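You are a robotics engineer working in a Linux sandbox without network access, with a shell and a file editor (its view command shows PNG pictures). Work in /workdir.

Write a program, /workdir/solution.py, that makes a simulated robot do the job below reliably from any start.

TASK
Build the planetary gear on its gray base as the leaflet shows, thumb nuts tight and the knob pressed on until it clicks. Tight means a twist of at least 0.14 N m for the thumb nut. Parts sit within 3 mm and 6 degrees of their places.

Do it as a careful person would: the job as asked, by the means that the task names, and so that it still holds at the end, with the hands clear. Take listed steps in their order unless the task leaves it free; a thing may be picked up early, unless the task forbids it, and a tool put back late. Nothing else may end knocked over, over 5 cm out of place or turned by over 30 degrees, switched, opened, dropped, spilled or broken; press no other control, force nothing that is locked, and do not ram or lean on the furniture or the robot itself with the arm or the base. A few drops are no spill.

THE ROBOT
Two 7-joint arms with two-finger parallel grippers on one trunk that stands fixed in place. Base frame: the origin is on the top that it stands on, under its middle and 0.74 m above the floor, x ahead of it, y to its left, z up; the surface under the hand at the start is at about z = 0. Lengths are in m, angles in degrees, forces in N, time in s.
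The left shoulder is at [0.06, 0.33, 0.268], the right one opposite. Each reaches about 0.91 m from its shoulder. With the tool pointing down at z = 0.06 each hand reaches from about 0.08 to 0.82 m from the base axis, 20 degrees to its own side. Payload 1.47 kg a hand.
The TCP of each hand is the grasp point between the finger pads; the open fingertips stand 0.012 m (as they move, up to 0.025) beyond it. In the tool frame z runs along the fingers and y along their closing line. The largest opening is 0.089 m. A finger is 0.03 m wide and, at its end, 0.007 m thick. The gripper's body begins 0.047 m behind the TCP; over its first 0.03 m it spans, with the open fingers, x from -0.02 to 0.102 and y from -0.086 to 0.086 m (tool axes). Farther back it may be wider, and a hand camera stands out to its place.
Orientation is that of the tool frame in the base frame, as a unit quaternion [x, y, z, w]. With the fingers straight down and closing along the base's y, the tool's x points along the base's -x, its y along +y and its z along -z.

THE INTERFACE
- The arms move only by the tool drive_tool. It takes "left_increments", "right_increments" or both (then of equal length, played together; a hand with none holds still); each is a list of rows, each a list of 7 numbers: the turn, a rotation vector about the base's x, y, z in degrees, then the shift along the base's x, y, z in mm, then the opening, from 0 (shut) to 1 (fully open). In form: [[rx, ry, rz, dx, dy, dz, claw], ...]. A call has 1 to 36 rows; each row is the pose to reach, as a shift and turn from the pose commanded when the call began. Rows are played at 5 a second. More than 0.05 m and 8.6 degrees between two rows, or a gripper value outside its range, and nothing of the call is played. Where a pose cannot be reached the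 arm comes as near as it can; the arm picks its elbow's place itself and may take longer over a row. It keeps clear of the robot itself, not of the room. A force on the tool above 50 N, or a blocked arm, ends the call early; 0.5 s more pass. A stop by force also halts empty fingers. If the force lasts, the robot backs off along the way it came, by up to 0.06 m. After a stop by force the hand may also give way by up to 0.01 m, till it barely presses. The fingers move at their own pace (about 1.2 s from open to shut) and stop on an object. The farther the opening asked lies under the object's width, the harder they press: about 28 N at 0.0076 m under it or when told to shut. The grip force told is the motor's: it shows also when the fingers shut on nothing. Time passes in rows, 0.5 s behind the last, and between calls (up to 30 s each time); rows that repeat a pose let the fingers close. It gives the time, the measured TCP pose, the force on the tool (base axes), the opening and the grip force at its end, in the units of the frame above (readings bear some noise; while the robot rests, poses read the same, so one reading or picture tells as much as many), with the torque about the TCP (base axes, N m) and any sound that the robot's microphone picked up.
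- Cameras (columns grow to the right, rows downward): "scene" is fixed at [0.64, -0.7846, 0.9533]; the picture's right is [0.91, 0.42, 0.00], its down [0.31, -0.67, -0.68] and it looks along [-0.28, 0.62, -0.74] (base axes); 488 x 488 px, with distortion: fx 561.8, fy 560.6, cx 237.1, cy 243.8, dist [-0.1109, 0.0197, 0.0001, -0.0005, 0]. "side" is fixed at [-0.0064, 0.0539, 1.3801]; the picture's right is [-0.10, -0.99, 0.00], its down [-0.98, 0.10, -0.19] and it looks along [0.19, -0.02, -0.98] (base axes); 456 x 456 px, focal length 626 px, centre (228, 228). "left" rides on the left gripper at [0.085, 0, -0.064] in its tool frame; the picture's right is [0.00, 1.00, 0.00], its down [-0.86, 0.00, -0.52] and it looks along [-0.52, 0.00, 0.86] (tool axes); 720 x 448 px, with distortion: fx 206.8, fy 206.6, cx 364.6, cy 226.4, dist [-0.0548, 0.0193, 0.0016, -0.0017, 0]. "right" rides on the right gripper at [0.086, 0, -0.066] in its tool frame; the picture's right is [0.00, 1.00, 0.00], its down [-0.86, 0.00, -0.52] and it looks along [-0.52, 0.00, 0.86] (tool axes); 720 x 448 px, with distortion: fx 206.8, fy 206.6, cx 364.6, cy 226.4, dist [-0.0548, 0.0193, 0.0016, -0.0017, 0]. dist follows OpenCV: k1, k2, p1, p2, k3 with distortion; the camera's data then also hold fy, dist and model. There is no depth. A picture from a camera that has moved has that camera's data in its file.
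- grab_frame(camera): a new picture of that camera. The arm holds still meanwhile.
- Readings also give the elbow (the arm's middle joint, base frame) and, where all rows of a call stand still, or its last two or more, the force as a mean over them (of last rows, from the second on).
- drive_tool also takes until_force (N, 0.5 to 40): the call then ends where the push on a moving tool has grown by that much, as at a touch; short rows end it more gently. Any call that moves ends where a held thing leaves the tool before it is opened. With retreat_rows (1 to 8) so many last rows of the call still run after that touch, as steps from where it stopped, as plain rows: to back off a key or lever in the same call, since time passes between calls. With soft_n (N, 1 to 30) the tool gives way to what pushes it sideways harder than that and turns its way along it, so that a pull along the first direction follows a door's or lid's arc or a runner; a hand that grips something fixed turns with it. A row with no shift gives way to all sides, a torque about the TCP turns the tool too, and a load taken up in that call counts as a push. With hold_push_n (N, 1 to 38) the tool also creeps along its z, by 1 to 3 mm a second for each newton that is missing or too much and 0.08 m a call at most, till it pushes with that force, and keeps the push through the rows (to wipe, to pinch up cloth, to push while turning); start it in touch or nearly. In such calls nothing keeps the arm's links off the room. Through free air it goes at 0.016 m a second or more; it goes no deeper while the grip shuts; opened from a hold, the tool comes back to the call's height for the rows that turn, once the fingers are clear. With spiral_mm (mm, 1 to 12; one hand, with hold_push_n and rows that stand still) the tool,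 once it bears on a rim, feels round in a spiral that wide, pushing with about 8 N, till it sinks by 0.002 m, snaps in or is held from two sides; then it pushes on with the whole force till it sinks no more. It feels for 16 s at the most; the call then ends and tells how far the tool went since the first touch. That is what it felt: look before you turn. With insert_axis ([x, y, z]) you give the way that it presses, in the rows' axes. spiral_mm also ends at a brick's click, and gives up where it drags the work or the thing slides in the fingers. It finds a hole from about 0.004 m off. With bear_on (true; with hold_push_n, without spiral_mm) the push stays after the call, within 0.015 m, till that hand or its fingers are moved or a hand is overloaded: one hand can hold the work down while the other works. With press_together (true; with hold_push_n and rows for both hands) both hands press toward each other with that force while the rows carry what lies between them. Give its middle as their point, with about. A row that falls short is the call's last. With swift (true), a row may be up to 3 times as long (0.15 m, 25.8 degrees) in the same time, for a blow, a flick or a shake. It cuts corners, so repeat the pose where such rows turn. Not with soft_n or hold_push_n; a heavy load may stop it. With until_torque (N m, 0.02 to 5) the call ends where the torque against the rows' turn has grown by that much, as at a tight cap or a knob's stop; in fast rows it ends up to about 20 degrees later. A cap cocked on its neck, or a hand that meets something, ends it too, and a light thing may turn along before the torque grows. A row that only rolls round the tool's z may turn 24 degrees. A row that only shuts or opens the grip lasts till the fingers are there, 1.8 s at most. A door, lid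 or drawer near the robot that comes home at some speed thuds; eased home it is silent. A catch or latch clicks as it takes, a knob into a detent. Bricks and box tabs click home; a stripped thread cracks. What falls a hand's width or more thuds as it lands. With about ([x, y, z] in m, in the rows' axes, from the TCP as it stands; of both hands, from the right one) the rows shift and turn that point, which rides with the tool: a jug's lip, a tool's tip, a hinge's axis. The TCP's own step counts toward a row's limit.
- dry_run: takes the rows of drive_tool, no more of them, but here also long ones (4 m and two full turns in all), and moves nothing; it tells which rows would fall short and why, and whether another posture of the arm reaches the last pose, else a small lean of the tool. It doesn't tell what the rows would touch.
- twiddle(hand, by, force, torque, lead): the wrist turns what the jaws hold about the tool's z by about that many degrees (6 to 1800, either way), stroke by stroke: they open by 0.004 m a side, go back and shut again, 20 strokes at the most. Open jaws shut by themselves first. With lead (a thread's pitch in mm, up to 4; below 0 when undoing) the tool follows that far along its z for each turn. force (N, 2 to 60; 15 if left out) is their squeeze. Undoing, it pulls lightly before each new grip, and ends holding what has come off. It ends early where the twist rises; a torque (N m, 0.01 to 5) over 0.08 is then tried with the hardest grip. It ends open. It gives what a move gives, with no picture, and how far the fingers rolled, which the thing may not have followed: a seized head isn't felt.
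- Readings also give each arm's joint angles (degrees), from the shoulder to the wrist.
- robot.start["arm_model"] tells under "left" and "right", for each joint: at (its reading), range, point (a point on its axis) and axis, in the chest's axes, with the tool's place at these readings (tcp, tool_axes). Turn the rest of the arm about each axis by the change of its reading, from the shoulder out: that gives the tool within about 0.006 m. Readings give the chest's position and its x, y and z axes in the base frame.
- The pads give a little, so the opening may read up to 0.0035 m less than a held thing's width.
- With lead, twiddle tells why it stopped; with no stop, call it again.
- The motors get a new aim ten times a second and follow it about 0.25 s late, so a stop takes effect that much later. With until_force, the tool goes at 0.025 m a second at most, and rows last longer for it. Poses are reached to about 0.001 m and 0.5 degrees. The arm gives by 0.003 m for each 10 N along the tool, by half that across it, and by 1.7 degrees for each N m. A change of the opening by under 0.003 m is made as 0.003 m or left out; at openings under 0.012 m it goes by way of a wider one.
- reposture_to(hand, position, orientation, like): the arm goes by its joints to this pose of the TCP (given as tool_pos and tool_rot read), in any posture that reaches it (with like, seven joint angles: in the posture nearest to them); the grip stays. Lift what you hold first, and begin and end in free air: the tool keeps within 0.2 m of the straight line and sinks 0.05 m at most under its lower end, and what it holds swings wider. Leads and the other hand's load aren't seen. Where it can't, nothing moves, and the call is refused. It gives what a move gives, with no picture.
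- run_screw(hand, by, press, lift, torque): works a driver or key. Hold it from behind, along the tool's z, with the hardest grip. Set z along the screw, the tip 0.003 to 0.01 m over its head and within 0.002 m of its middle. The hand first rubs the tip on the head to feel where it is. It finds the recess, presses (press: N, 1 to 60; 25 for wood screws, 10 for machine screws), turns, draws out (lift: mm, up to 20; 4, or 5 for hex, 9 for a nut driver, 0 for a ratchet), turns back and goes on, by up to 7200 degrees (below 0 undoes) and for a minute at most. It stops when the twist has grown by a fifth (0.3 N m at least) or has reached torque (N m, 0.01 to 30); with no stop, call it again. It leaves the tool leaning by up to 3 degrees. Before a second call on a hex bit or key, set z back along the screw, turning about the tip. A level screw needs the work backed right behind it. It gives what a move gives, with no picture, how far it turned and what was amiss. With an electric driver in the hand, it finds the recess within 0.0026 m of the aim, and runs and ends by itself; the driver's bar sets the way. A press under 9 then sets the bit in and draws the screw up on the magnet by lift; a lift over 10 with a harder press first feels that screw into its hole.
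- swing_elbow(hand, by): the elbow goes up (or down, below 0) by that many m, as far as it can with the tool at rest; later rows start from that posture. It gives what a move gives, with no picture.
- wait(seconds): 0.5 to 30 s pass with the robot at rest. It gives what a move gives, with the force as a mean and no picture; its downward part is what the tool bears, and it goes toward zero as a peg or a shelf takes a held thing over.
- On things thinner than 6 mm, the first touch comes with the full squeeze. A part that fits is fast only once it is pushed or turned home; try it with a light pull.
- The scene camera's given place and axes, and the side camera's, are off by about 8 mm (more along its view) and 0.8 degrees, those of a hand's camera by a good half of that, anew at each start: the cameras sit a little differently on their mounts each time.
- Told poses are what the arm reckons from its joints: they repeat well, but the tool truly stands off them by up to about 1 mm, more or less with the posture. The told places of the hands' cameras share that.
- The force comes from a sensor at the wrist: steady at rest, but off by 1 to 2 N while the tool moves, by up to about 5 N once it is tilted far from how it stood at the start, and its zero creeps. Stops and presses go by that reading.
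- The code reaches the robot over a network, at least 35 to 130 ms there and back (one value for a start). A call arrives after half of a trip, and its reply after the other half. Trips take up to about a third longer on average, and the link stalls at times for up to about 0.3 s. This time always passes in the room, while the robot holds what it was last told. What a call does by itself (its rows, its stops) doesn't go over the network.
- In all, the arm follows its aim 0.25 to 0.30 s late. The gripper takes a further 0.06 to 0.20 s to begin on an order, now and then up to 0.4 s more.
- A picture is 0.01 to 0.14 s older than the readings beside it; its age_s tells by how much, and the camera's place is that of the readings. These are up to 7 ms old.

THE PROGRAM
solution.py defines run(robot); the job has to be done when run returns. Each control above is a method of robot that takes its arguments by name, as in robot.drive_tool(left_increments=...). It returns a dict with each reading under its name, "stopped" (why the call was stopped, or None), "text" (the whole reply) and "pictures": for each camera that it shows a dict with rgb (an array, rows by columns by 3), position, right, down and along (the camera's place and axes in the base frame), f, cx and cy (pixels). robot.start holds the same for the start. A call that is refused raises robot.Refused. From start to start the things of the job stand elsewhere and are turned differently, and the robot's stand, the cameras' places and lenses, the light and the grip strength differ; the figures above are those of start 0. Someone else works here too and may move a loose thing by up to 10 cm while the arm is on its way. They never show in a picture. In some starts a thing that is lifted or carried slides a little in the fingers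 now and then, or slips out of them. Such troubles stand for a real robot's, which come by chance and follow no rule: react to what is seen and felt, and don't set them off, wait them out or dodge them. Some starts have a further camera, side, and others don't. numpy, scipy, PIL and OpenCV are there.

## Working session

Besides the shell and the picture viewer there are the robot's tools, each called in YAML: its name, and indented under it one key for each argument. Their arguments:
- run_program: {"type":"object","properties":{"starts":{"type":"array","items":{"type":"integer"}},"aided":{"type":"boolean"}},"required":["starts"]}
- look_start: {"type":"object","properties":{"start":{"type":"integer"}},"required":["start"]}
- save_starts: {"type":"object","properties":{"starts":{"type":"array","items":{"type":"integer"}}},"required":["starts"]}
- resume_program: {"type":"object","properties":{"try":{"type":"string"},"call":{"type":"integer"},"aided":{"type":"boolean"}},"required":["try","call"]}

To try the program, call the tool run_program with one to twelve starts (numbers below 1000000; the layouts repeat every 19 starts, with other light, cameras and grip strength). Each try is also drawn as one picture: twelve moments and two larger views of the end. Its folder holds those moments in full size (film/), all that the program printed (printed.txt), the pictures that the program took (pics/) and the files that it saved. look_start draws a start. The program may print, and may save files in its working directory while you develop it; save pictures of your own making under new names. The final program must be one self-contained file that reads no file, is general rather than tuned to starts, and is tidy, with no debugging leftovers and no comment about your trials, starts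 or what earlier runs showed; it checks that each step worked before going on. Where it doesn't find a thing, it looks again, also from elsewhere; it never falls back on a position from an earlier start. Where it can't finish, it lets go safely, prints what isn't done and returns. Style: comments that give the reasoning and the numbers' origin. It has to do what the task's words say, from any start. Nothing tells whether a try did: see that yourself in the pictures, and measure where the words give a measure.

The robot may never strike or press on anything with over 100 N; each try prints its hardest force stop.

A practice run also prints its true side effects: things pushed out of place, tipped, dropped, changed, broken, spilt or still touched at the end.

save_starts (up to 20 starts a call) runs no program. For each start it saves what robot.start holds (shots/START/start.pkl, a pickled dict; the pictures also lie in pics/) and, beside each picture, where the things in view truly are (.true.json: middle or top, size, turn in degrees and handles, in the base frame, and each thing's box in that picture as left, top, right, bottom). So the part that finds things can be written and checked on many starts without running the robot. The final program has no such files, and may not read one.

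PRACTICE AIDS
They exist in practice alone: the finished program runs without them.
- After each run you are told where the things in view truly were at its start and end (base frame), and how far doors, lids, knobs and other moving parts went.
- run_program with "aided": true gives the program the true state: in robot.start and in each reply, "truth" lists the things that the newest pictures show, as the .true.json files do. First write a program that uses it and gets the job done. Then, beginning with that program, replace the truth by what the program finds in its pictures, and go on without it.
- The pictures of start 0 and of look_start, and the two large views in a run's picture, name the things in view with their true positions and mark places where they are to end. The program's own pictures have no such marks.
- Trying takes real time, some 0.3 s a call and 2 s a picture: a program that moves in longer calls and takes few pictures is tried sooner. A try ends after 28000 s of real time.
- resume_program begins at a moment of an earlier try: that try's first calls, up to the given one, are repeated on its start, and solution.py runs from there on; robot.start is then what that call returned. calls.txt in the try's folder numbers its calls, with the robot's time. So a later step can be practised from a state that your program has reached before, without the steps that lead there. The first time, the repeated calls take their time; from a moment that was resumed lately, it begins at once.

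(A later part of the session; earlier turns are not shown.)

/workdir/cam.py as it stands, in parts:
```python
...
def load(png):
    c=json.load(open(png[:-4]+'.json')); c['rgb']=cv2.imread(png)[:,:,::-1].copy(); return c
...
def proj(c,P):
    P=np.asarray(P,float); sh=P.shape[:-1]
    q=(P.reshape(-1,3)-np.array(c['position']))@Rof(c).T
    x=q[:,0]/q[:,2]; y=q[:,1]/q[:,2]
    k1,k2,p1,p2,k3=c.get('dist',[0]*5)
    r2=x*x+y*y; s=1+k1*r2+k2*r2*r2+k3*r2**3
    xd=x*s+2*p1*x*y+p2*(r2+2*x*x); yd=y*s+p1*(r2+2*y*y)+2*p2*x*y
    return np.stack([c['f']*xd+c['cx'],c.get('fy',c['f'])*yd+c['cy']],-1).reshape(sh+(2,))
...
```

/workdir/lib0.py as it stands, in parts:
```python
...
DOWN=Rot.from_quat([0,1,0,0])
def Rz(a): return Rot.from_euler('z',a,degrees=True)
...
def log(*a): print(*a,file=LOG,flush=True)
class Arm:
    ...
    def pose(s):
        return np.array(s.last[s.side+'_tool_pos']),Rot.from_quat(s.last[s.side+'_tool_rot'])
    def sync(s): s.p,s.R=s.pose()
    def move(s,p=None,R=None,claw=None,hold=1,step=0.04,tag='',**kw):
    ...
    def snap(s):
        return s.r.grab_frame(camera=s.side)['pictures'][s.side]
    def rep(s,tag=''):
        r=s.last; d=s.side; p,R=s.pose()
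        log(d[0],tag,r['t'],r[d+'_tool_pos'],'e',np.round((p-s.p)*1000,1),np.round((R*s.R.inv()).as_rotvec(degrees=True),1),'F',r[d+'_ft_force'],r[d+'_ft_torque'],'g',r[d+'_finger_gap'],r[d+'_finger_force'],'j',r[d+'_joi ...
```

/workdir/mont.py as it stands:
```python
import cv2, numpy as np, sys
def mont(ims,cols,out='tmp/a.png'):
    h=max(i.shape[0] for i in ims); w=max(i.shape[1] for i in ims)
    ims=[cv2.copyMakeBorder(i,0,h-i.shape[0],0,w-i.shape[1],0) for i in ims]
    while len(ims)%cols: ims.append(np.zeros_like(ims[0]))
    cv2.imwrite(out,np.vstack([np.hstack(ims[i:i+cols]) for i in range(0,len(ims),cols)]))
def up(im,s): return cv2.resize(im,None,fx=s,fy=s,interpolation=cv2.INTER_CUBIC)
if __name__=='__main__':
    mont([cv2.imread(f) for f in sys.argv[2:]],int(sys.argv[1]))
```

View /workdir/tmp/a.png

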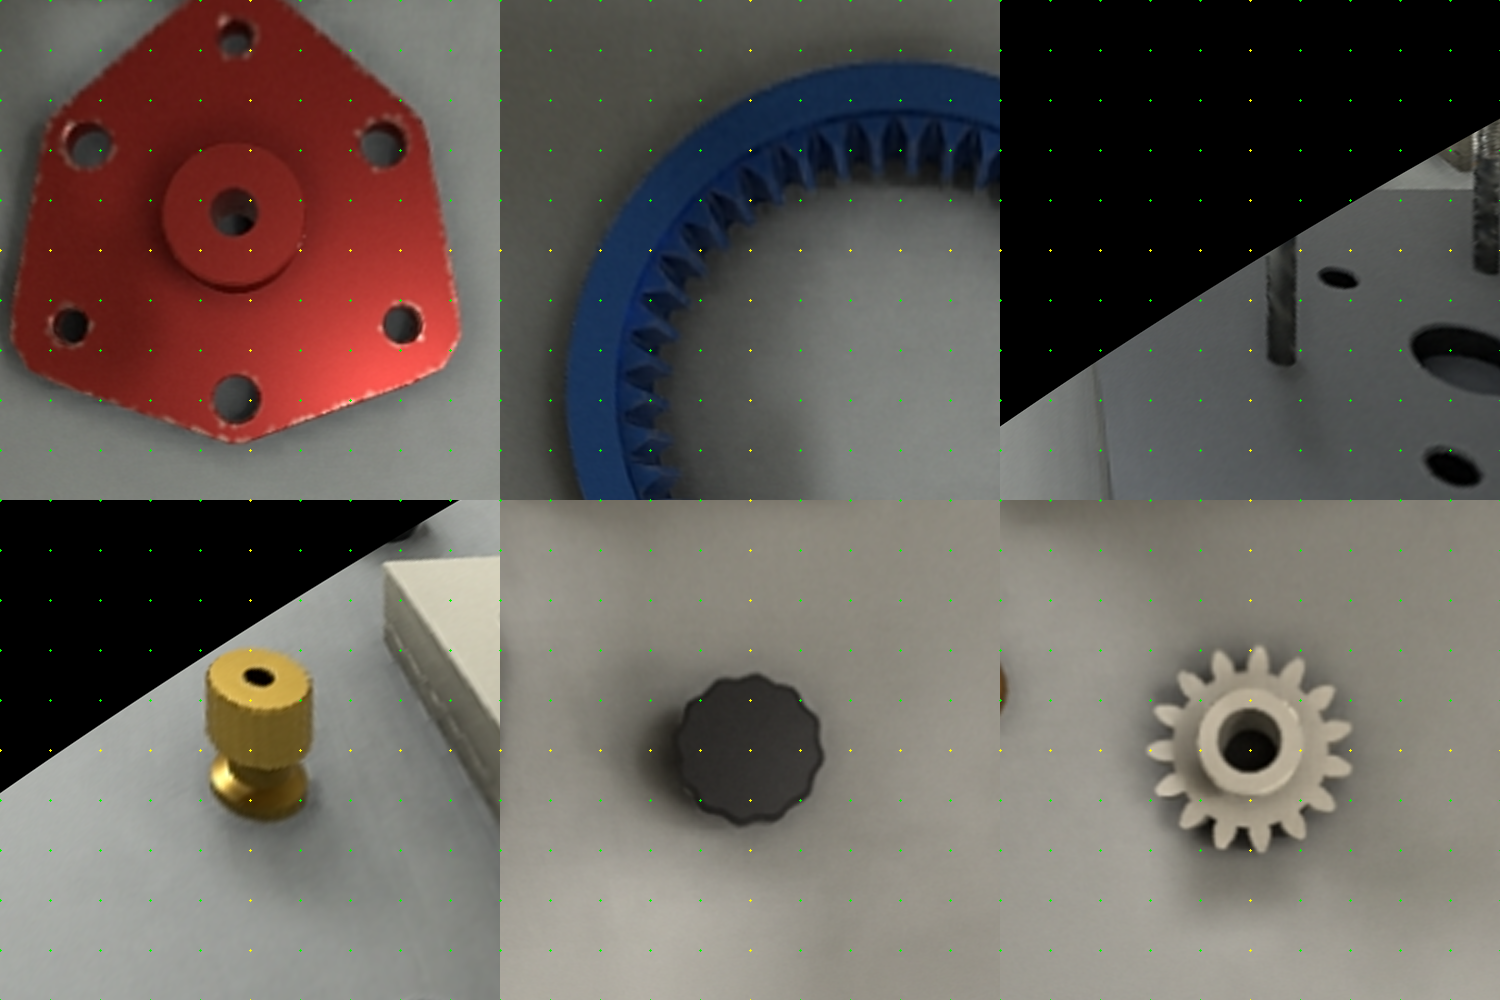

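```bash
cd /workdir; python3 - <<'EOF'
s=open('lib0.py').read()
i=s.index("    def rep(")
s=s[:i]+'''    def rep(s,tag=''):
        r=s.last; d=s.side; p,R=s.pose()
        ex=[ (k,v) for k,v in r.items() if not (k.startswith(('left','right','chest','hardest','stops so')) or k in('t','text','pictures','truth','stopped'))]
        log(d[0],tag or '.',r['t'],np.round(p*1000,1),'e',np.round((p-s.p)*1000,1),'F',r[d+'_ft_force'],r[d+'_ft_torque'],'g',r[d+'_finger_gap'],(r['stopped'] or '')[:60],ex or '')
    def yaw(s):
        x=-s.R.apply([1,0,0]); a=math.degrees(math.atan2(x[1],x[0]))
        return (a+40)%360-40 if s.side=='left' else (a-40)%360-320
    def goto(s,p,yaw,claw=None,hold=1):
        y0=s.yaw()
        if abs(yaw-y0)>170: s.move((s.p+np.array(p))/2,Rz((y0+yaw)/2)*DOWN,claw=claw,hold=0)
        s.move(p,Rz(yaw)*DOWN,claw=claw,hold=hold)
    def pick(s,xy,ztip,w,yaw,op=0.016):
        s.goto([xy[0],xy[1],0.17],yaw,claw=min(1,(w+op)/0.089),hold=3)
        s.move([xy[0],xy[1],ztip+0.025+0.01]); s.move([xy[0],xy[1],ztip+0.025]); s.move(claw=0,hold=2,tag='grip')
        s.off=np.array(xy)-s.pose()[0][:2]; s.ztip=ztip
        s.move([xy[0],xy[1],0.17])
    def z(s,zb): return zb+s.ztip+0.025
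    def down(s,zb,f=4,tag='down',step=0.002):
        s.move([s.p[0],s.p[1],s.z(zb)],step=step,hold=0,until_force=f,tag=tag)
        log('   bottom at %.1f'%((s.pose()[0][2]-s.z(0))*1000))
        return s.pose()[0][2]-s.z(0)
    def spiral(s,mm=3,n=8,rows=5):
        s.last=s.r.drive_tool(**{s.side+'_increments':[[0,0,0,0,0,0,s.claw]]*rows},hold_push_n=n,spiral_mm=mm); s.sync(); s.rep('spiral')
        log('   bottom at %.1f'%((s.pose()[0][2]-s.z(0))*1000))
    def put(s,xy,yaw,zin,zend,w,rel=True):
        s.goto([xy[0],xy[1],0.17],yaw); s.move([xy[0],xy[1],s.z(zin+0.012)]); s.move([xy[0],xy[1],s.z(zin+0.003)],tag='over')
        z=s.down(zend-0.003)
        if z>zend+0.003:
            s.spiral(); z=s.down(zend-0.003)
        if rel: s.release(w)
    def release(s,w):
        s.move(claw=(w+0.006)/0.089,hold=2,tag='open'); s.move([s.p[0],s.p[1],0.17])
def pol(r,a): return np.array([r*math.cos(math.radians(a)),r*math.sin(math.radians(a))])
BL=np.array([0.3168,0.0796]); BR=np.array([0.3157,0.0802])
'''
open('lib0.py','w').write(s)
EOF
cp lib0.py solution.py; cat >> solution.py <<'EOF'
def run(robot):
    L=Arm(robot,'left'); R=Arm(robot,'right')
    L.move([0.35,0.28,0.25],DOWN); R.move([0.35,-0.1,0.2],DOWN)
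    def look():
        R.goto([BR[0]+0.07,BR[1],0.12],0); R.snap(); R.move(R.p+[0,0,0.05])
    R.pick([0.327,-0.037],0.005,0.022,0); R.put(BR,0,0.018,0.010,0.022); look()
    for k,p in enumerate(([0.391,-0.07],[0.387,-0.11],[0.384,-0.15])):
        R.pick(p,0.038,0.008,-90); R.put(BR+pol(0.03375,120*k),-90,0.018,0.005,0.008)
    look()
    for k,p in enumerate(([0.247,-0.046],[0.241,-0.26],[0.477,-0.206])):
        R.pick(p,0.01,0.012,0); R.put(BR+pol(0.03375,120*k),[-90,-150,-30][k],0.053,0.018,0.012)
    look()
    for k,p in enumerate(([0.46,0.027],[0.232,-0.109])):
        R.pick(p,0.0135,0.02,0); R.put(BR+pol(0.03375,120*k),[-90,-150,-30][k],0.053,0.022,0.02)
    look()
    R.goto([0.45,-0.25,0.3],0)
    L.goto([0.25,-0.1,0.2],0)
    L.pick([0.144,-0.233],0.0135,0.02,270); L.put(BL+pol(0.03375,240),150,0.053,0.022,0.02)
    L.goto([BR[0]+0.07,BR[1],0.12],0); L.snap(); L.move(L.p+[0,0,0.05])
    L.pick([0.169,0.007],0.05,0.008,180); L.put(BL,180,0.025,0.012,0.008,rel=False); L.snap()
EOF
```

```text
(no output)
```

run_program:
  starts: [0]
  aided: true

```text
start 0: the program ran to its end; ended at 315 s after 147 calls; force stops 0; side effects: jg sun is still touched; picture: runs/008_start0/film.png
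truly, at the start (base frame, m): ball bearing middle [0.327, -0.037, 0.006], turned -159.0 degrees; planet pin middle [0.391, -0.07, 0.029], turned -95.0 degrees; flanged bushing middle [0.247, -0.046, 0.01], turned -73.0 degrees; planet gear middle [0.144, -0.233, 0.01], turned -151.0 degrees; tall spacer middle [0.325, -0.09, 0.013], turned -128.0 degrees; planet pin middle [0.387, -0.11, 0.029], turned -95.0 degrees; flanged bushing middle [0.241, -0.26, 0.01], turned -6.0 degrees; planet gear middle [0.46, 0.027, 0.01], turned -9.0 degrees; tall spacer middle [0.524, -0.059, 0.013], turned 57.0 degrees; planet pin middle [0.384, -0.15, 0.029], turned -95.0 degrees; flanged bushing middle [0.477, -0.206, 0.01], turned 61.0 degrees; planet gear middle [0.232, -0.109, 0.01], turned -101.0 degrees; tall spacer middle [0.138, -0.043, 0.013], turned 138.0 degrees; sun gear middle [0.169, 0.007, 0.032], turned 80.0 degrees; ring gear middle [0.247, 0.267, 0.009], turned -85.0 degrees; carrier plate middle [0.434, 0.373, 0.009], turned -30.0 degrees
truly, at the end (base frame, m): ball bearing middle [0.315, 0.08, 0.017], turned -163.0 degrees; planet pin middle [0.348, 0.08, 0.029], turned -87.0 degrees; flanged bushing middle [0.349, 0.08, 0.028], turned -169.0 degrees; planet gear middle [0.298, 0.051, 0.032], turned 82.0 degrees; tall spacer middle [0.325, -0.09, 0.013], turned -128.0 degrees; planet pin middle [0.298, 0.109, 0.029], turned -92.0 degrees; flanged bushing middle [0.299, 0.11, 0.028], turned -155.0 degrees; planet gear middle [0.349, 0.08, 0.032], turned -107.0 degrees; tall spacer middle [0.524, -0.059, 0.013], turned 57.0 degrees; planet pin middle [0.298, 0.051, 0.029], turned -88.0 degrees; planet gear middle [0.298, 0.11, 0.032], turned 104.0 degrees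; tall spacer middle [0.138, -0.043, 0.013], turned 138.0 degrees; sun gear middle [0.315, 0.079, 0.044], turned 79.0 degrees; ring gear middle [0.247, 0.267, 0.009], turned -85.0 degrees; carrier plate middle [0.434, 0.373, 0.009], turned -30.0 degrees; thumb nut middle [0.513, 0.203, 0.011], turned 172.0 degrees
```

```bash
cd /workdir; D=$(ls -d runs/* | tail -1); grep -v -E '^. (\.|open) [^s]*$' $D/log.txt | sed 's/(right hand): the force on the tool changed by//' | cut -c1-330; python3 -c "
from mont import *
import glob
f=sorted(glob.glob('$D/pics/*right.png'))[1:]+sorted(glob.glob('$D/pics/*left.png'))[1:]
mont([up(cv2.imread(i)[0:320,210:520],1.5) for i in f],3)
"; tail -1 $D/calls.txt
```

```text
r grip 9.3 [327.5 -37.7  29.9] e [ 0.5 -0.7 -0.1] F [0.0, 0.1, 0.0] [-0.01, 0.01, 0.0] g 0.0217  
r over 14.9 [316.1  80.   51.1] e [ 0.4 -0.2  0.1] F [0.0, 0.1, -0.2] [-0.02, -0.02, 0.0] g 0.0217  
r down 16.5 [315.9  80.   45.8] e [ 0.2 -0.2  8.8] F [-0.2, -0.1, -0.4] [-0.03, -0.04, 0.01] g 0.0217 stopped in row 5 (right hand): the force on the tool changed [('stopped in row 5 (right hand)', "the force on the tool changed by as much as was asked; the commanded pose now lies on the row's line, as far along as the tool got"
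   bottom at 15.8
r spiral 34.0 [315.4  80.1  42.7] e [0. 0. 0.] F [6.5, -9.0, 10.5] [-0.12, -0.13, 0.08] g 0.0217  [('the right tool went since the first touch', [-0.0006, 0.0002, 0.0001])]
   bottom at 12.7
r down 35.2 [315.4  80.   42.8] e [ 0.  -0.1  5.8] F [0.0, -0.6, 1.0] [0.0, -0.03, 0.01] g 0.0217 stopped in row 3 (right hand): the force on the tool changed [('stopped in row 3 (right hand)', "the force on the tool changed by as much as was asked; the commanded pose now lies on the row's line, as far along as the tool got")]
   bottom at 12.8
r grip 49.2 [390.6 -70.2  63.3] e [-0.4 -0.2  0.3] F [0.2, -0.4, 0.2] [0.05, 0.01, 0.01] g 0.008  
r over 54.6 [349.5  80.7  84. ] e [0.  0.5 0. ] F [0.0, -0.2, 0.0] [0.01, -0.01, 0.0] g 0.008  
r down 56.9 [349.1  80.6  73.6] e [-0.3  0.4  8.6] F [-0.1, -0.1, -0.3] [0.0, -0.01, -0.01] g 0.008 stopped in row 8 (right hand): the force on the tool changed [('stopped in row 8 (right hand)', "the force on the tool changed by as much as was asked; the commanded pose now lies on the row's line, as far along as the tool got")]
   bottom at 10.6
r spiral 74.8 [349.3  79.8  60.1] e [0. 0. 0.] F [-0.3, 0.0, 8.1] [-0.02, 0.08, -0.01] g 0.0076  [('the right tool went since the first touch', [-0.0003, -0.0013, -0.0032])]
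   bottom at -2.9
r down 76.4 [348.5  79.4  60.3] e [-0.8 -0.4 -4.7] F [2.1, 1.8, -0.5] [0.04, -0.08, -0.01] g 0.0076 stopped in row 3 (right hand): the force on the tool changed [('stopped in row 3 (right hand)', "the force on the tool changed by as much as was asked; the commanded pose now lies on the row's line, as far along as the tool got")]
   bottom at -2.7
r grip 85.9 [ 385.8 -111.8   62.9] e [-1.2 -1.8 -0.1] F [0.9, 0.1, 0.1] [-0.03, -0.01, 0.01] g 0.008  
r over 91.9 [297.8 108.1  83.6] e [-1.  -1.3 -0.4] F [0.0, 0.2, -0.3] [-0.03, 0.0, -0.01] g 0.008  
r down 94.5 [298.1 107.9  64.9] e [-0.7 -1.5 -0.1] F [2.6, 1.0, 0.5] [0.06, -0.11, -0.01] g 0.008  
   bottom at 1.9
r grip 104.4 [ 383.3 -150.2   62.7] e [-0.7 -0.2 -0.3] F [0.4, 0.0, 0.1] [0.0, 0.05, 0.0] g 0.008  
r over 110.2 [298.2  51.2  84. ] e [-0.6  0.2  0. ] F [0.0, -0.1, -0.4] [0.0, 0.01, 0.01] g 0.008  
r down 112.9 [298.7  51.3  65.2] e [-0.1  0.3  0.2] F [0.3, 0.0, 0.0] [0.03, 0.01, 0.01] g 0.008  
   bottom at 2.2
r grip 127.4 [246.4 -46.   35. ] e [-0.6  0.   0. ] F [0.0, -0.2, -0.2] [0.02, -0.01, 0.01] g 0.0118  
r over 134.6 [349.4  80.1  90.8] e [-0.  -0.1 -0.2] F [0.2, 0.0, -0.1] [-0.01, 0.01, 0.02] g 0.0118  
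r down 139.7 [349.5  80.   52.6] e [ 0.  -0.2  2.6] F [0.2, 0.1, 0.6] [-0.02, 0.02, 0.02] g 0.0118 stopped in row 21 (right hand): the force on the tool change [('stopped in row 21 (right hand)', "the force on the tool changed by as much as was asked; the commanded pose now lies on the row's line, as far along as the tool got")]
   bottom at 17.6
r grip 151.4 [ 240.6 -260.2   34.9] e [-0.4 -0.2 -0.1] F [0.1, -0.2, 0.0] [0.03, 0.02, 0.01] g 0.0118  
r over 159.9 [298.6 109.4  90.9] e [-0.2 -0.  -0.1] F [0.0, 0.3, -0.3] [-0.05, -0.02, 0.0] g 0.0118  
r down 165.0 [299.  109.5  52.4] e [0.2 0.1 2.4] F [-0.2, 0.0, 0.1] [-0.01, -0.06, 0.01] g 0.0118 stopped in row 21 (right hand): the force on the tool change [('stopped in row 21 (right hand)', "the force on the tool changed by as much as was asked; the commanded pose now lies on the row's line, as far along as the tool got")]
   bottom at 17.4
r grip 177.5 [ 476.3 -206.2   35.2] e [-0.7 -0.2  0.2] F [0.0, -0.2, 0.1] [0.02, 0.0, 0.0] g 0.0122  
r over 183.9 [297.9  51.1  90.8] e [-0.9  0.1 -0.2] F [0.1, -0.2, -0.1] [0.02, 0.01, 0.01] g 0.0122  
r down 188.8 [298.   51.1  53.2] e [-0.8  0.1  3.2] F [0.1, -0.1, -0.3] [0.03, 0.03, 0.02] g 0.0122 stopped in row 21 (right hand): the force on the tool change [('stopped in row 21 (right hand)', "the force on the tool changed by as much as was asked; the commanded pose now lies on the row's line, as far along as the tool got")
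   bottom at 18.2
r grip 201.3 [460.5  26.8  38.4] e [ 0.5 -0.2 -0.1] F [0.2, 0.1, -0.2] [-0.02, 0.03, 0.01] g 0.0198  
r over 208.6 [349.2  79.6  94. ] e [-0.2 -0.6 -0.5] F [0.0, 0.1, -0.4] [-0.03, -0.01, 0.01] g 0.0198  
r down 213.2 [349.4  80.4  60.6] e [-0.   0.2  3.1] F [0.1, 0.1, -0.2] [-0.04, 0.02, 0.01] g 0.0198 stopped in row 19 (right hand): the force on the tool change [('stopped in row 19 (right hand)', "the force on the tool changed by as much as was asked; the commanded pose now lies on the row's line, as far along as the tool got")
   bottom at 22.1
r grip 224.5 [ 232.2 -109.6   38.5] e [ 0.2 -0.6  0. ] F [0.2, 0.3, -0.2] [-0.07, 0.02, 0.01] g 0.0198  
r over 233.1 [299.4 108.7  94.4] e [ 0.6 -0.7 -0.1] F [-0.2, -0.1, -1.0] [0.0, -0.04, 0.0] g 0.0198  
r down 237.8 [299.4 109.3  60. ] e [ 0.6 -0.1  2.5] F [0.4, -0.3, -0.1] [0.01, 0.08, -0.01] g 0.0198 stopped in row 19 (right hand): the force on the tool change [('stopped in row 19 (right hand)', "the force on the tool changed by as much as was asked; the commanded pose now lies on the row's line, as far along as the tool got"
   bottom at 21.5
l grip 266.1 [ 144.1 -233.    39. ] e [0.1 0.  0.5] F [0.6, -0.1, 0.1] [0.0, 0.08, -0.01] g 0.0198  
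l over 274.0 [300.3  50.3  94.5] e [ 0.4 -0.1  0. ] F [0.5, 0.1, -0.2] [-0.02, 0.07, 0.0] g 0.0198  
l down 278.4 [299.7  49.8  61.3] e [-0.2 -0.6  3.8] F [0.3, -0.1, 0.5] [0.01, 0.08, 0.0] g 0.0198 stopped in row 19 (left hand): the force on the tool changed [('stopped in row 19 (left hand)', "the force on the tool changed by as much as was asked; the commanded pose now lies on the row's line, as far along as the tool got")]
   bottom at 22.8
l grip 298.6 [168.5   7.3  74.7] e [-0.5  0.3 -0.3] F [0.5, -0.3, -0.1] [-0.01, 0.07, -0.01] g 0.008  
l over 304.2 [316.7  80.1 103.3] e [-0.1  0.5  0.3] F [0.3, 0.3, -1.0] [-0.05, 0.05, 0.0] g 0.008  
l down 305.9 [317.3  79.3  96.7] e [ 0.5 -0.3 12.7] F [0.3, -0.1, -0.4] [-0.01, 0.06, -0.01] g 0.008 stopped in row 5 (left hand): the force on the tool changed  [('stopped in row 5 (left hand)', "the force on the tool changed by as much as was asked; the commanded pose now lies on the row's line, as far along as the tool got")]
   bottom at 21.7
l spiral 313.1 [315.8  77.4  86.1] e [0. 0. 0.] F [0.2, 0.9, 0.3] [-0.01, 0.1, 0.0] g 0.008 stopped in row 5 (left hand): it sank and bears again, or is [('the left tool went since the first touch', [-0.0016, -0.0015, -0.0098]), ('stopped in row 5 (left hand)', 'it sank and bears again, or is held from two sides; the commanded p
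   bottom at 11.1
l down 314.5 [315.9  77.3  86.1] e [ 0.1 -0.1  2.1] F [0.3, 0.5, 0.0] [-0.02, 0.07, 0.01] g 0.008 stopped in row 2 (left hand): the force on the tool changed  [('stopped in row 2 (left hand)', "the force on the tool changed by as much as was asked; the commanded pose now lies on the row's line, as far along as the tool got")]
   bottom at 11.1
147 314.6 s grab_frame
```

View /workdir/tmp/a.png

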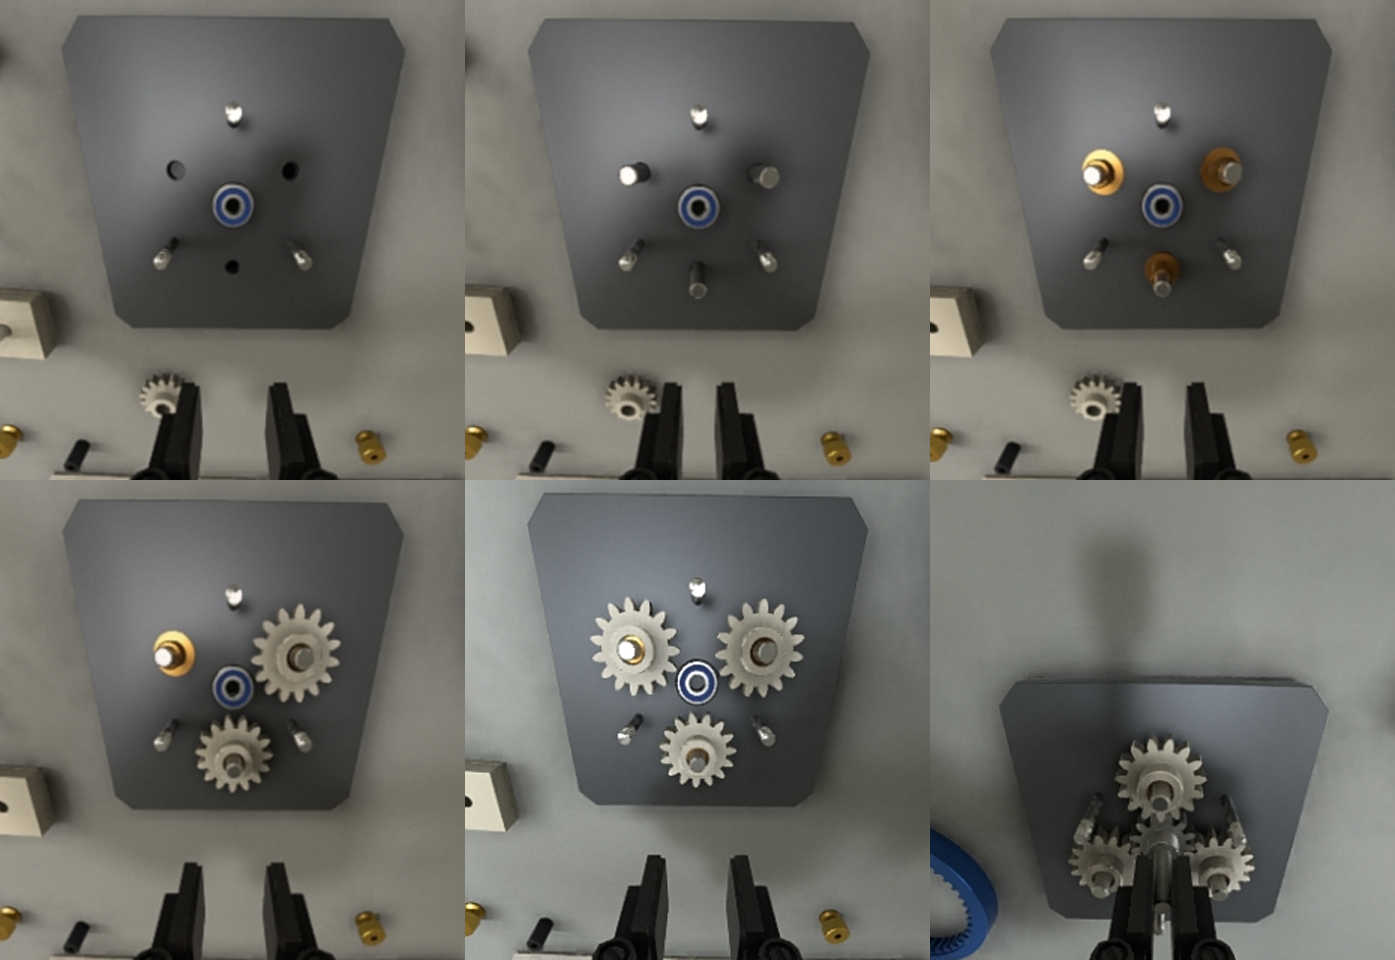

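```bash
cd /workdir; sed -i "s/ex=\[ (k,v) for k,v in r.items() if not (k.startswith(('left','right','chest','hardest','stops so'))/ex=[ (k,v) for k,v in r.items() if not (k.startswith(('left','right','chest','hardest','stops so','stopped'))/; s/(r\['stopped'\] or '')\[:60\]/(r['stopped'] or '').split('):')[-1][:32]/" lib0.py
cp lib0.py solution.py; cat >> solution.py <<'EOF'
def run(robot):
    L=Arm(robot,'left'); R=Arm(robot,'right'); L.claw=0
    L.release(0.008)
    L.goto([BR[0]+0.07,BR[1],0.12],0); L.snap(); L.move(L.p+[0,0,0.05])
    C=np.array([0.2475,0.2675])
    L.goto([C[0]+0.07,C[1],0.06],0); L.snap(); L.move(L.p+[0,0,0.1])
    g=C+pol(0.058,-55)
    L.goto([*g,0.15],35,claw=0.4)
    for zt in (0.017,0.016,0.015,0.014,0.011):
        L.move([*g,zt+0.025],claw=0.4,hold=2); L.move(claw=0,hold=2,tag='grip %.3f'%zt)
        if zt>0.012: L.move(claw=0.4,hold=2)
    L.ztip=0.011
    L.move([*g,0.17]); L.snap()
    L.put(BL+pol(0.058,-85),5,0.032,0.0245,0.02,rel=False); L.snap()
    robot.grab_frame(camera='side')
EOF
```

```text
(no output)
```

resume_program:
  try: "008_start0"
  call: 146
  aided: true

```text
start 0: the program ran to its end; ended at 363 s after 32 calls; force stops 0; side effects: none; picture: runs/009_start0/film.png
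truly, at the start (base frame, m): ball bearing middle [0.327, -0.037, 0.006], turned -159.0 degrees; planet pin middle [0.391, -0.07, 0.029], turned -95.0 degrees; flanged bushing middle [0.247, -0.046, 0.01], turned -73.0 degrees; planet gear middle [0.144, -0.233, 0.01], turned -151.0 degrees; tall spacer middle [0.325, -0.09, 0.013], turned -128.0 degrees; planet pin middle [0.387, -0.11, 0.029], turned -95.0 degrees; flanged bushing middle [0.241, -0.26, 0.01], turned -6.0 degrees; planet gear middle [0.46, 0.027, 0.01], turned -9.0 degrees; tall spacer middle [0.524, -0.059, 0.013], turned 57.0 degrees; planet pin middle [0.384, -0.15, 0.029], turned -95.0 degrees; flanged bushing middle [0.477, -0.206, 0.01], turned 61.0 degrees; planet gear middle [0.232, -0.109, 0.01], turned -101.0 degrees; tall spacer middle [0.138, -0.043, 0.013], turned 138.0 degrees; sun gear middle [0.169, 0.007, 0.032], turned 80.0 degrees; ring gear middle [0.247, 0.267, 0.009], turned -85.0 degrees; carrier plate middle [0.434, 0.373, 0.009], turned -30.0 degrees
truly, at the end (base frame, m): planet pin middle [0.348, 0.08, 0.029], turned -87.0 degrees; planet gear middle [0.298, 0.051, 0.032], turned 82.0 degrees; tall spacer middle [0.325, -0.09, 0.013], turned -128.0 degrees; planet pin middle [0.298, 0.109, 0.029], turned -92.0 degrees; planet gear middle [0.349, 0.08, 0.032], turned -107.0 degrees; tall spacer middle [0.524, -0.059, 0.013], turned 57.0 degrees; planet pin middle [0.298, 0.051, 0.029], turned -88.0 degrees; planet gear middle [0.298, 0.11, 0.032], turned 104.0 degrees; tall spacer middle [0.138, -0.043, 0.013], turned 138.0 degrees; sun gear middle [0.315, 0.08, 0.044], turned 79.0 degrees; ring gear middle [0.249, 0.266, 0.009], turned -85.0 degrees; carrier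 plate middle [0.434, 0.373, 0.009], turned -30.0 degrees; thumb nut middle [0.513, 0.203, 0.011], turned 172.0 degrees; thumb nut middle [0.51, -0.122, 0.011], turned 18.0 degrees; thumb nut middle [0.317, -0.173, 0.011], turned 45.0 degrees; hand knob middle [0.371, -0.283, 0.011], turned 173.0 degrees
```

```bash
cd /workdir; cat > show.sh <<'EOF'
D=$(ls -d runs/* | tail -1); grep -v -E '^. (\.|open) [^sa]*$' $D/log.txt | cut -c1-260; python3 -c "
from mont import *
import glob
f=[i for i in sorted(glob.glob('$D/pics/*.png')) if '000_' not in i and ('left' in i or 'right' in i)]
print([i.split('/')[-1] for i in f])
mont([up(cv2.imread(i)[0:340,190:540],1.3) for i in f],min(3,len(f)))
"; tail -1 $D/calls.txt
EOF
bash show.sh
```

```text
l grip 0.017 334.1 [280.  220.   42.7] e [-0.8  0.   0.7] F [0.1, -0.1, -0.1] [0.01, 0.06, -0.01] g 0.0  
l grip 0.016 339.1 [281.  220.   42.6] e [0.2 0.  1.6] F [1.2, 0.8, 4.0] [0.02, 0.09, -0.01] g 0.0  
l grip 0.015 344.5 [281.7 219.1  42.4] e [ 0.9 -0.9  2.4] F [0.0, 0.0, 6.5] [-0.03, 0.11, 0.02] g 0.0  
l grip 0.014 349.6 [282.2 219.2  42.4] e [ 1.4 -0.8  3.4] F [-0.3, 0.9, 8.6] [0.07, 0.03, 0.01] g 0.0  
l grip 0.011 355.2 [283.4 219.2  42.4] e [ 2.6 -0.8  6.4] F [-0.9, 3.2, 17.5] [0.0, 0.13, -0.02] g 0.0  
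l over 360.9 [321.9  21.9  71. ] e [ 0.   0.1 -0. ] F [0.8, -0.2, -0.3] [0.03, 0.11, 0.0] g 0.0  
l down 363.0 [321.9  21.8  57.3] e [ 0.  -0.  -0.2] F [0.5, -0.3, -0.1] [0.04, 0.07, 0.01] g 0.0  
   bottom at 21.3
['184_left.png', '187_left.png', '207_left.png', '212_left.png']
178 363.3 s grab_frame
```

View /workdir/tmp/a.png

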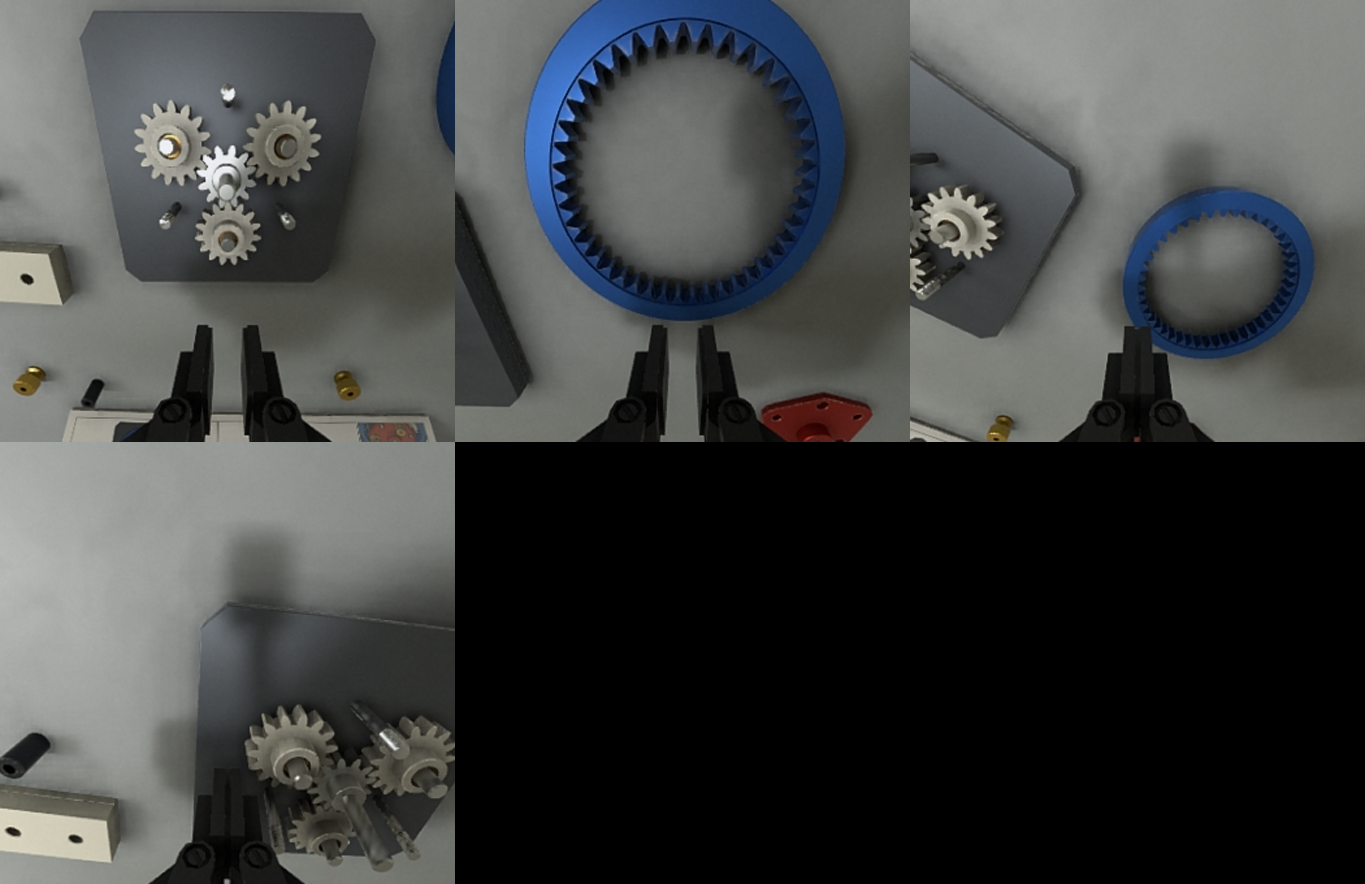

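```bash
cd /workdir; sed -n 5,18p runs/009_start0/log.txt | cut -c1-200
```

```text
l . 325.1 [385.7  79.9 170.1] e [ 0.  -0.3  0.1] F [0.5, -0.1, -0.1] [0.0, 0.07, 0.0] g 0.0141  
l . 327.2 [317.1 267.1  59.8] e [-0.4 -0.4 -0.2] F [0.4, 0.0, -0.2] [0.01, 0.07, 0.0] g 0.0141  
l . 328.7 [316.9 267.  159.7] e [-0.6 -0.5 -0.3] F [0.3, -0.3, -0.2] [0.04, 0.05, -0.01] g 0.0141  
l . 330.6 [280.9 219.9 150.2] e [ 0.1 -0.1  0.2] F [0.6, 0.0, -0.4] [0.0, 0.09, 0.0] g 0.0353  
l . 332.2 [280.1 220.   42.6] e [-0.7  0.   0.6] F [0.6, 0.1, -0.2] [-0.03, 0.08, 0.0] g 0.0353  
l grip 0.017 334.1 [280.  220.   42.7] e [-0.8  0.   0.7] F [0.1, -0.1, -0.1] [0.01, 0.06, -0.01] g 0.0  
l . 335.9 [280.6 219.9  42.8] e [-0.2 -0.1  0.8] F [0.3, 0.0, 1.7] [-0.04, 0.05, 0.0] g 0.0361  
l . 337.2 [281.  219.2  42.4] e [ 0.2 -0.8  1.4] F [-0.8, -0.8, 4.6] [-0.1, 0.02, -0.01] g 0.0361  
l grip 0.016 339.1 [281.  220.   42.6] e [0.2 0.  1.6] F [1.2, 0.8, 4.0] [0.02, 0.09, -0.01] g 0.0  
l . 341.4 [281.  220.2  42.8] e [0.2 0.2 1.8] F [0.1, -0.2, 0.8] [0.03, 0.05, -0.01] g 0.0361  
l . 342.6 [281.4 219.6  42.5] e [ 0.6 -0.4  2.5] F [-1.1, -1.1, 4.7] [-0.05, 0.03, -0.04] g 0.0361  
l grip 0.015 344.5 [281.7 219.1  42.4] e [ 0.9 -0.9  2.4] F [0.0, 0.0, 6.5] [-0.03, 0.11, 0.02] g 0.0  
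l . 346.5 [281.6 219.1  42.6] e [ 0.8 -0.9  2.6] F [0.4, 0.0, 0.5] [-0.01, 0.06, 0.0] g 0.0361  
l . 347.8 [282.  219.2  42.2] e [ 1.2 -0.8  3.2] F [-0.4, -1.5, 6.6] [-0.11, -0.09, -0.03] g 0.0365  
```

```bash
cd /workdir; ls runs/009_start0/film; python3 -c "
from mont import *
import glob
f=sorted(glob.glob('runs/009_start0/film/*.png'))
print(cv2.imread(f[0]).shape)
mont([up(cv2.imread(f[i])[50:250,280:480],2.5) for i in (4,5,6)],3)
"
```

```text
00_0s.png
01_34s.png
02_51s.png
03_87s.png
04_106s.png
05_126s.png
06_148s.png
07_176s.png
08_213s.png
09_266s.png
10_313s.png
11_363s.png
(400, 640, 3)
```

View /workdir/tmp/a.png

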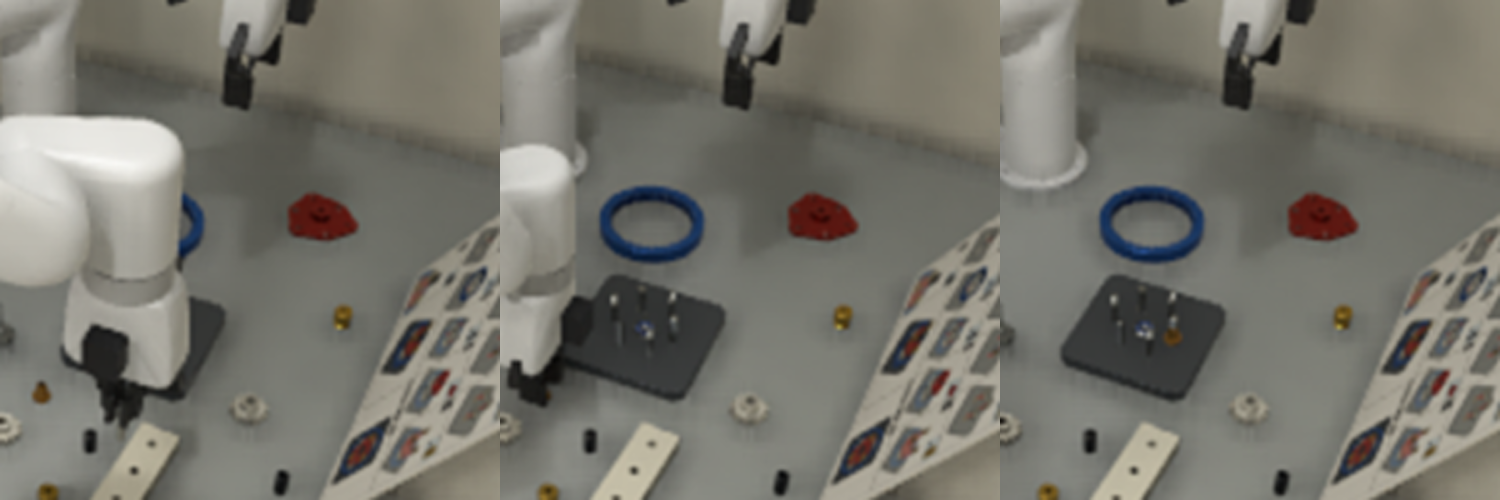

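```bash
cd /workdir; cp lib0.py solution.py; cat >> solution.py <<'EOF'
def run(robot):
    L=Arm(robot,'left'); R=Arm(robot,'right'); L.claw=0
    L.release(0.008)
    C=np.array([0.2475,0.2675])
    for a,yaw,c in ((-55,35,0.4),(-55,35,0.6),(0,90,0.4),(90,180,0.4)):
        g=C+pol(0.058,a)
        L.goto([*g,0.15],yaw,claw=c); L.move([*g,0.05]); L.ztip=0
        L.down(0.008); L.snap()
        L.move([*g,0.15])
EOF
```

```text
(no output)
```

resume_program:
  try: "008_start0"
  call: 146
  aided: true

```text
start 0: the program crashed; ended at 330 s after 10 calls; force stops 0; side effects: none; picture: runs/010_start0/film.png
truly, at the start (base frame, m): ball bearing middle [0.327, -0.037, 0.006], turned -159.0 degrees; planet pin middle [0.391, -0.07, 0.029], turned -95.0 degrees; flanged bushing middle [0.247, -0.046, 0.01], turned -73.0 degrees; planet gear middle [0.144, -0.233, 0.01], turned -151.0 degrees; tall spacer middle [0.325, -0.09, 0.013], turned -128.0 degrees; planet pin middle [0.387, -0.11, 0.029], turned -95.0 degrees; flanged bushing middle [0.241, -0.26, 0.01], turned -6.0 degrees; planet gear middle [0.46, 0.027, 0.01], turned -9.0 degrees; tall spacer middle [0.524, -0.059, 0.013], turned 57.0 degrees; planet pin middle [0.384, -0.15, 0.029], turned -95.0 degrees; flanged bushing middle [0.477, -0.206, 0.01], turned 61.0 degrees; planet gear middle [0.232, -0.109, 0.01], turned -101.0 degrees; tall spacer middle [0.138, -0.043, 0.013], turned 138.0 degrees; sun gear middle [0.169, 0.007, 0.032], turned 80.0 degrees; ring gear middle [0.247, 0.267, 0.009], turned -85.0 degrees; carrier plate middle [0.434, 0.373, 0.009], turned -30.0 degrees
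truly, at the end (base frame, m): ball bearing middle [0.315, 0.08, 0.017], turned -163.0 degrees; planet pin middle [0.348, 0.08, 0.029], turned -87.0 degrees; planet gear middle [0.298, 0.051, 0.032], turned 82.0 degrees; tall spacer middle [0.325, -0.09, 0.013], turned -128.0 degrees; planet pin middle [0.298, 0.109, 0.029], turned -92.0 degrees; flanged bushing middle [0.299, 0.11, 0.028], turned -155.0 degrees; planet gear middle [0.349, 0.08, 0.032], turned -107.0 degrees; tall spacer middle [0.524, -0.059, 0.013], turned 57.0 degrees; planet pin middle [0.298, 0.051, 0.029], turned -88.0 degrees; planet gear middle [0.298, 0.11, 0.032], turned 104.0 degrees; tall spacer middle [0.138, -0.043, 0.013], turned 138.0 degrees; sun gear middle [0.315, 0.08, 0.044], turned 79.0 degrees; ring gear middle [0.247, 0.267, 0.009], turned -85.0 degrees; carrier plate middle [0.434, 0.373, 0.009], turned -30.0 degrees; thumb nut middle [0.513, 0.203, 0.011], turned 172.0 degrees; thumb nut middle [0.51, -0.122, 0.011], turned 18.0 degrees
Traceback (most recent call last):
  File "solution.py", line 72, in run
    L.down(0.008); L.snap()
    ~~~~~~^^^^^^^
  File "solution.py", line 49, in down
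    s.move([s.p[0],s.p[1],s.z(zb)],step=step,hold=0,until_force=f,tag=tag)
    ~~~~~~^^^^^^^^^^^^^^^^^^^^^^^^^^^^^^^^^^^^^^^^^^^^^^^^^^^^^^^^^^^^^^^^
  File "solution.py", line 24, in move
    s.last=s.r.drive_tool(**{s.side+'_increments':[[float(x) for x in r] for r in rows]},**kw)
           ~~~~~~~~~~~~~~^^^^^^^^^^^^^^^^^^^^^^^^^^^^^^^^^^^^^^^^^^^^^^^^^^^^^^^^^^^^^^^^^^^^^
Refused: the rows must be a list of 1 to 36 entries
```

```bash
cd /workdir; bash show.sh
```

```text
l . 322.6 [284.3 210.1 151.5] e [ 3.5 -9.9  1.5] F [0.5, 0.1, 0.1] [-0.02, 0.07, 0.0] g 0.0353  the arm was blocked (forearm on [('the left forearm leant on something, up to 67 N', '')]
l down 326.6 [280.8 219.8  32.9] e [ 0.  -0.2 -0.1] F [0.5, 0.0, -0.4] [0.0, 0.07, 0.01] g 0.0353  
   bottom at 7.9
l . 329.4 [280.8 222.  150.1] e [0.  2.  0.1] F [0.1, 0.0, -0.4] [0.0, 0.01, 0.0] g 0.0532  [('the left forearm leant on something, up to 49 N', '')]
l . 330.3 [282.  221.  148.8] e [ 1.2  1.  98.8] F [0.5, -0.4, -0.3] [0.06, 0.08, 0.0] g 0.0532  the arm was blocked; the comman [('the left forearm leant on something, up to 50 N', '')]
['186_left.png']
155 330.3 s drive_tool
```

View /workdir/tmp/a.png

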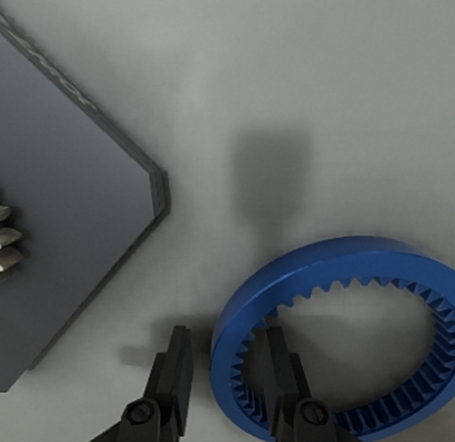

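```bash
cd /workdir; cat > kin0.py <<'EOF'
import numpy as np, pickle
from scipy.spatial.transform import Rotation as Rot
class Kin:
    def __init__(s,m,chest):
        s.at=np.array(m['at']); s.pt=np.array(m['point'])+chest; ax=np.array(m['axis']); s.ax=ax/np.linalg.norm(ax,axis=1,keepdims=True)
        s.tcp=np.array(m['tcp'])+chest; s.R=np.array(m['tool_axes']).T; s.range=np.array(m['range'])
    def fk(s,q):
        R=np.eye(3); t=np.zeros(3); P=[];A=[];T=[]
        for p,a,d in zip(s.pt,s.ax,np.radians(np.array(q)-s.at)):
            P.append(R@p+t); A.append(R@a)
            Q=Rot.from_rotvec(a*d).as_matrix(); t=t+R@(p-Q@p); R=R@Q; T.append((R,t))
        return R@s.tcp+t,R@s.R,np.array(P),np.array(A),T
EOF
python3 -c "
from kin0 import *
from cam import *
from mont import *
np.set_printoptions(precision=4,suppress=True)
d=pickle.load(open('shots/0/start.pkl','rb'))
for side in ('left','right'):
    k=Kin(d['arm_model'][side],np.array(d['chest position']))
    p,R,P,A,T=k.fk(np.zeros(7)); print(side,p,'\n',R,'\n',np.c_[P,A])
print(k.fk([40.1, -31.7, -48.0, 160.9, -32.6, 46.7, -159.4])[0])
ims=[]
for s,cam in ((0,'side'),(4,'side'),(1,'side'),(5,'side'),(2,'side'),(0,'scene')):
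    d=pickle.load(open(f'shots/{s}/start.pkl','rb')); c=d['pictures'][cam]; im=c['rgb'][:,:,::-1].copy()
    for side in ('left','right'):
        k=Kin(d['arm_model'][side],np.array(d['chest position']))
        p,R,P,A,T=k.fk(d[side+'_joint angles'])
        uv=proj(c,np.vstack([P,p])).astype(int)
        cv2.polylines(im,[uv],False,(0,0,255),1)
        for j in (1,3,5):
            for t in (-0.1,-0.05,0.05,0.1): cv2.circle(im,tuple(proj(c,P[j]+t*A[j]).astype(int)),2,(255,0,0) if t>0 else (0,160,0),-1)
    ims.append(im[:456,:456])
mont(ims,3)
"
```

```text
left [-0.0408  0.3301  1.1504] 
 [[-1.      0.0003  0.0002]
 [-0.0003 -1.     -0.0001]
 [ 0.0002 -0.0001  1.    ]] 
 [[ 0.0602  0.3301  0.2681  0.      0.     -1.    ]
 [ 0.0602  0.3301  0.2681 -0.      1.      0.    ]
 [ 0.0602  0.3301  0.5611 -0.     -0.     -1.    ]
 [ 0.1127  0.3301  0.5611 -0.0002  1.     -0.    ]
 [ 0.0353  0.33    0.9036 -0.0001 -0.     -1.    ]
 [ 0.0353  0.33    0.9036 -0.0002  1.     -0.    ]
 [-0.0408  0.3301  1.0006 -0.0002  0.0001 -1.    ]]
right [-0.0407 -0.33    1.1506] 
 [[-1.      0.0002 -0.0001]
 [-0.0002 -1.     -0.0001]
 [-0.0001 -0.0001  1.    ]] 
 [[ 0.0602 -0.3299  0.2681  0.      0.      1.    ]
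 [ 0.0602 -0.3299  0.2681  0.      1.      0.    ]
 [ 0.0602 -0.3299  0.5611 -0.     -0.      1.    ]
 [ 0.1127 -0.3299  0.5612 -0.0001  1.      0.0001]
 [ 0.0351 -0.33    0.9037 -0.0001 -0.0001  1.    ]
 [ 0.0351 -0.33    0.9037 -0.0002  1.      0.0001]
 [-0.0408 -0.33    1.0008 -0.0001 -0.0001  1.    ]]
[ 0.3499 -0.3498  0.1001]
```

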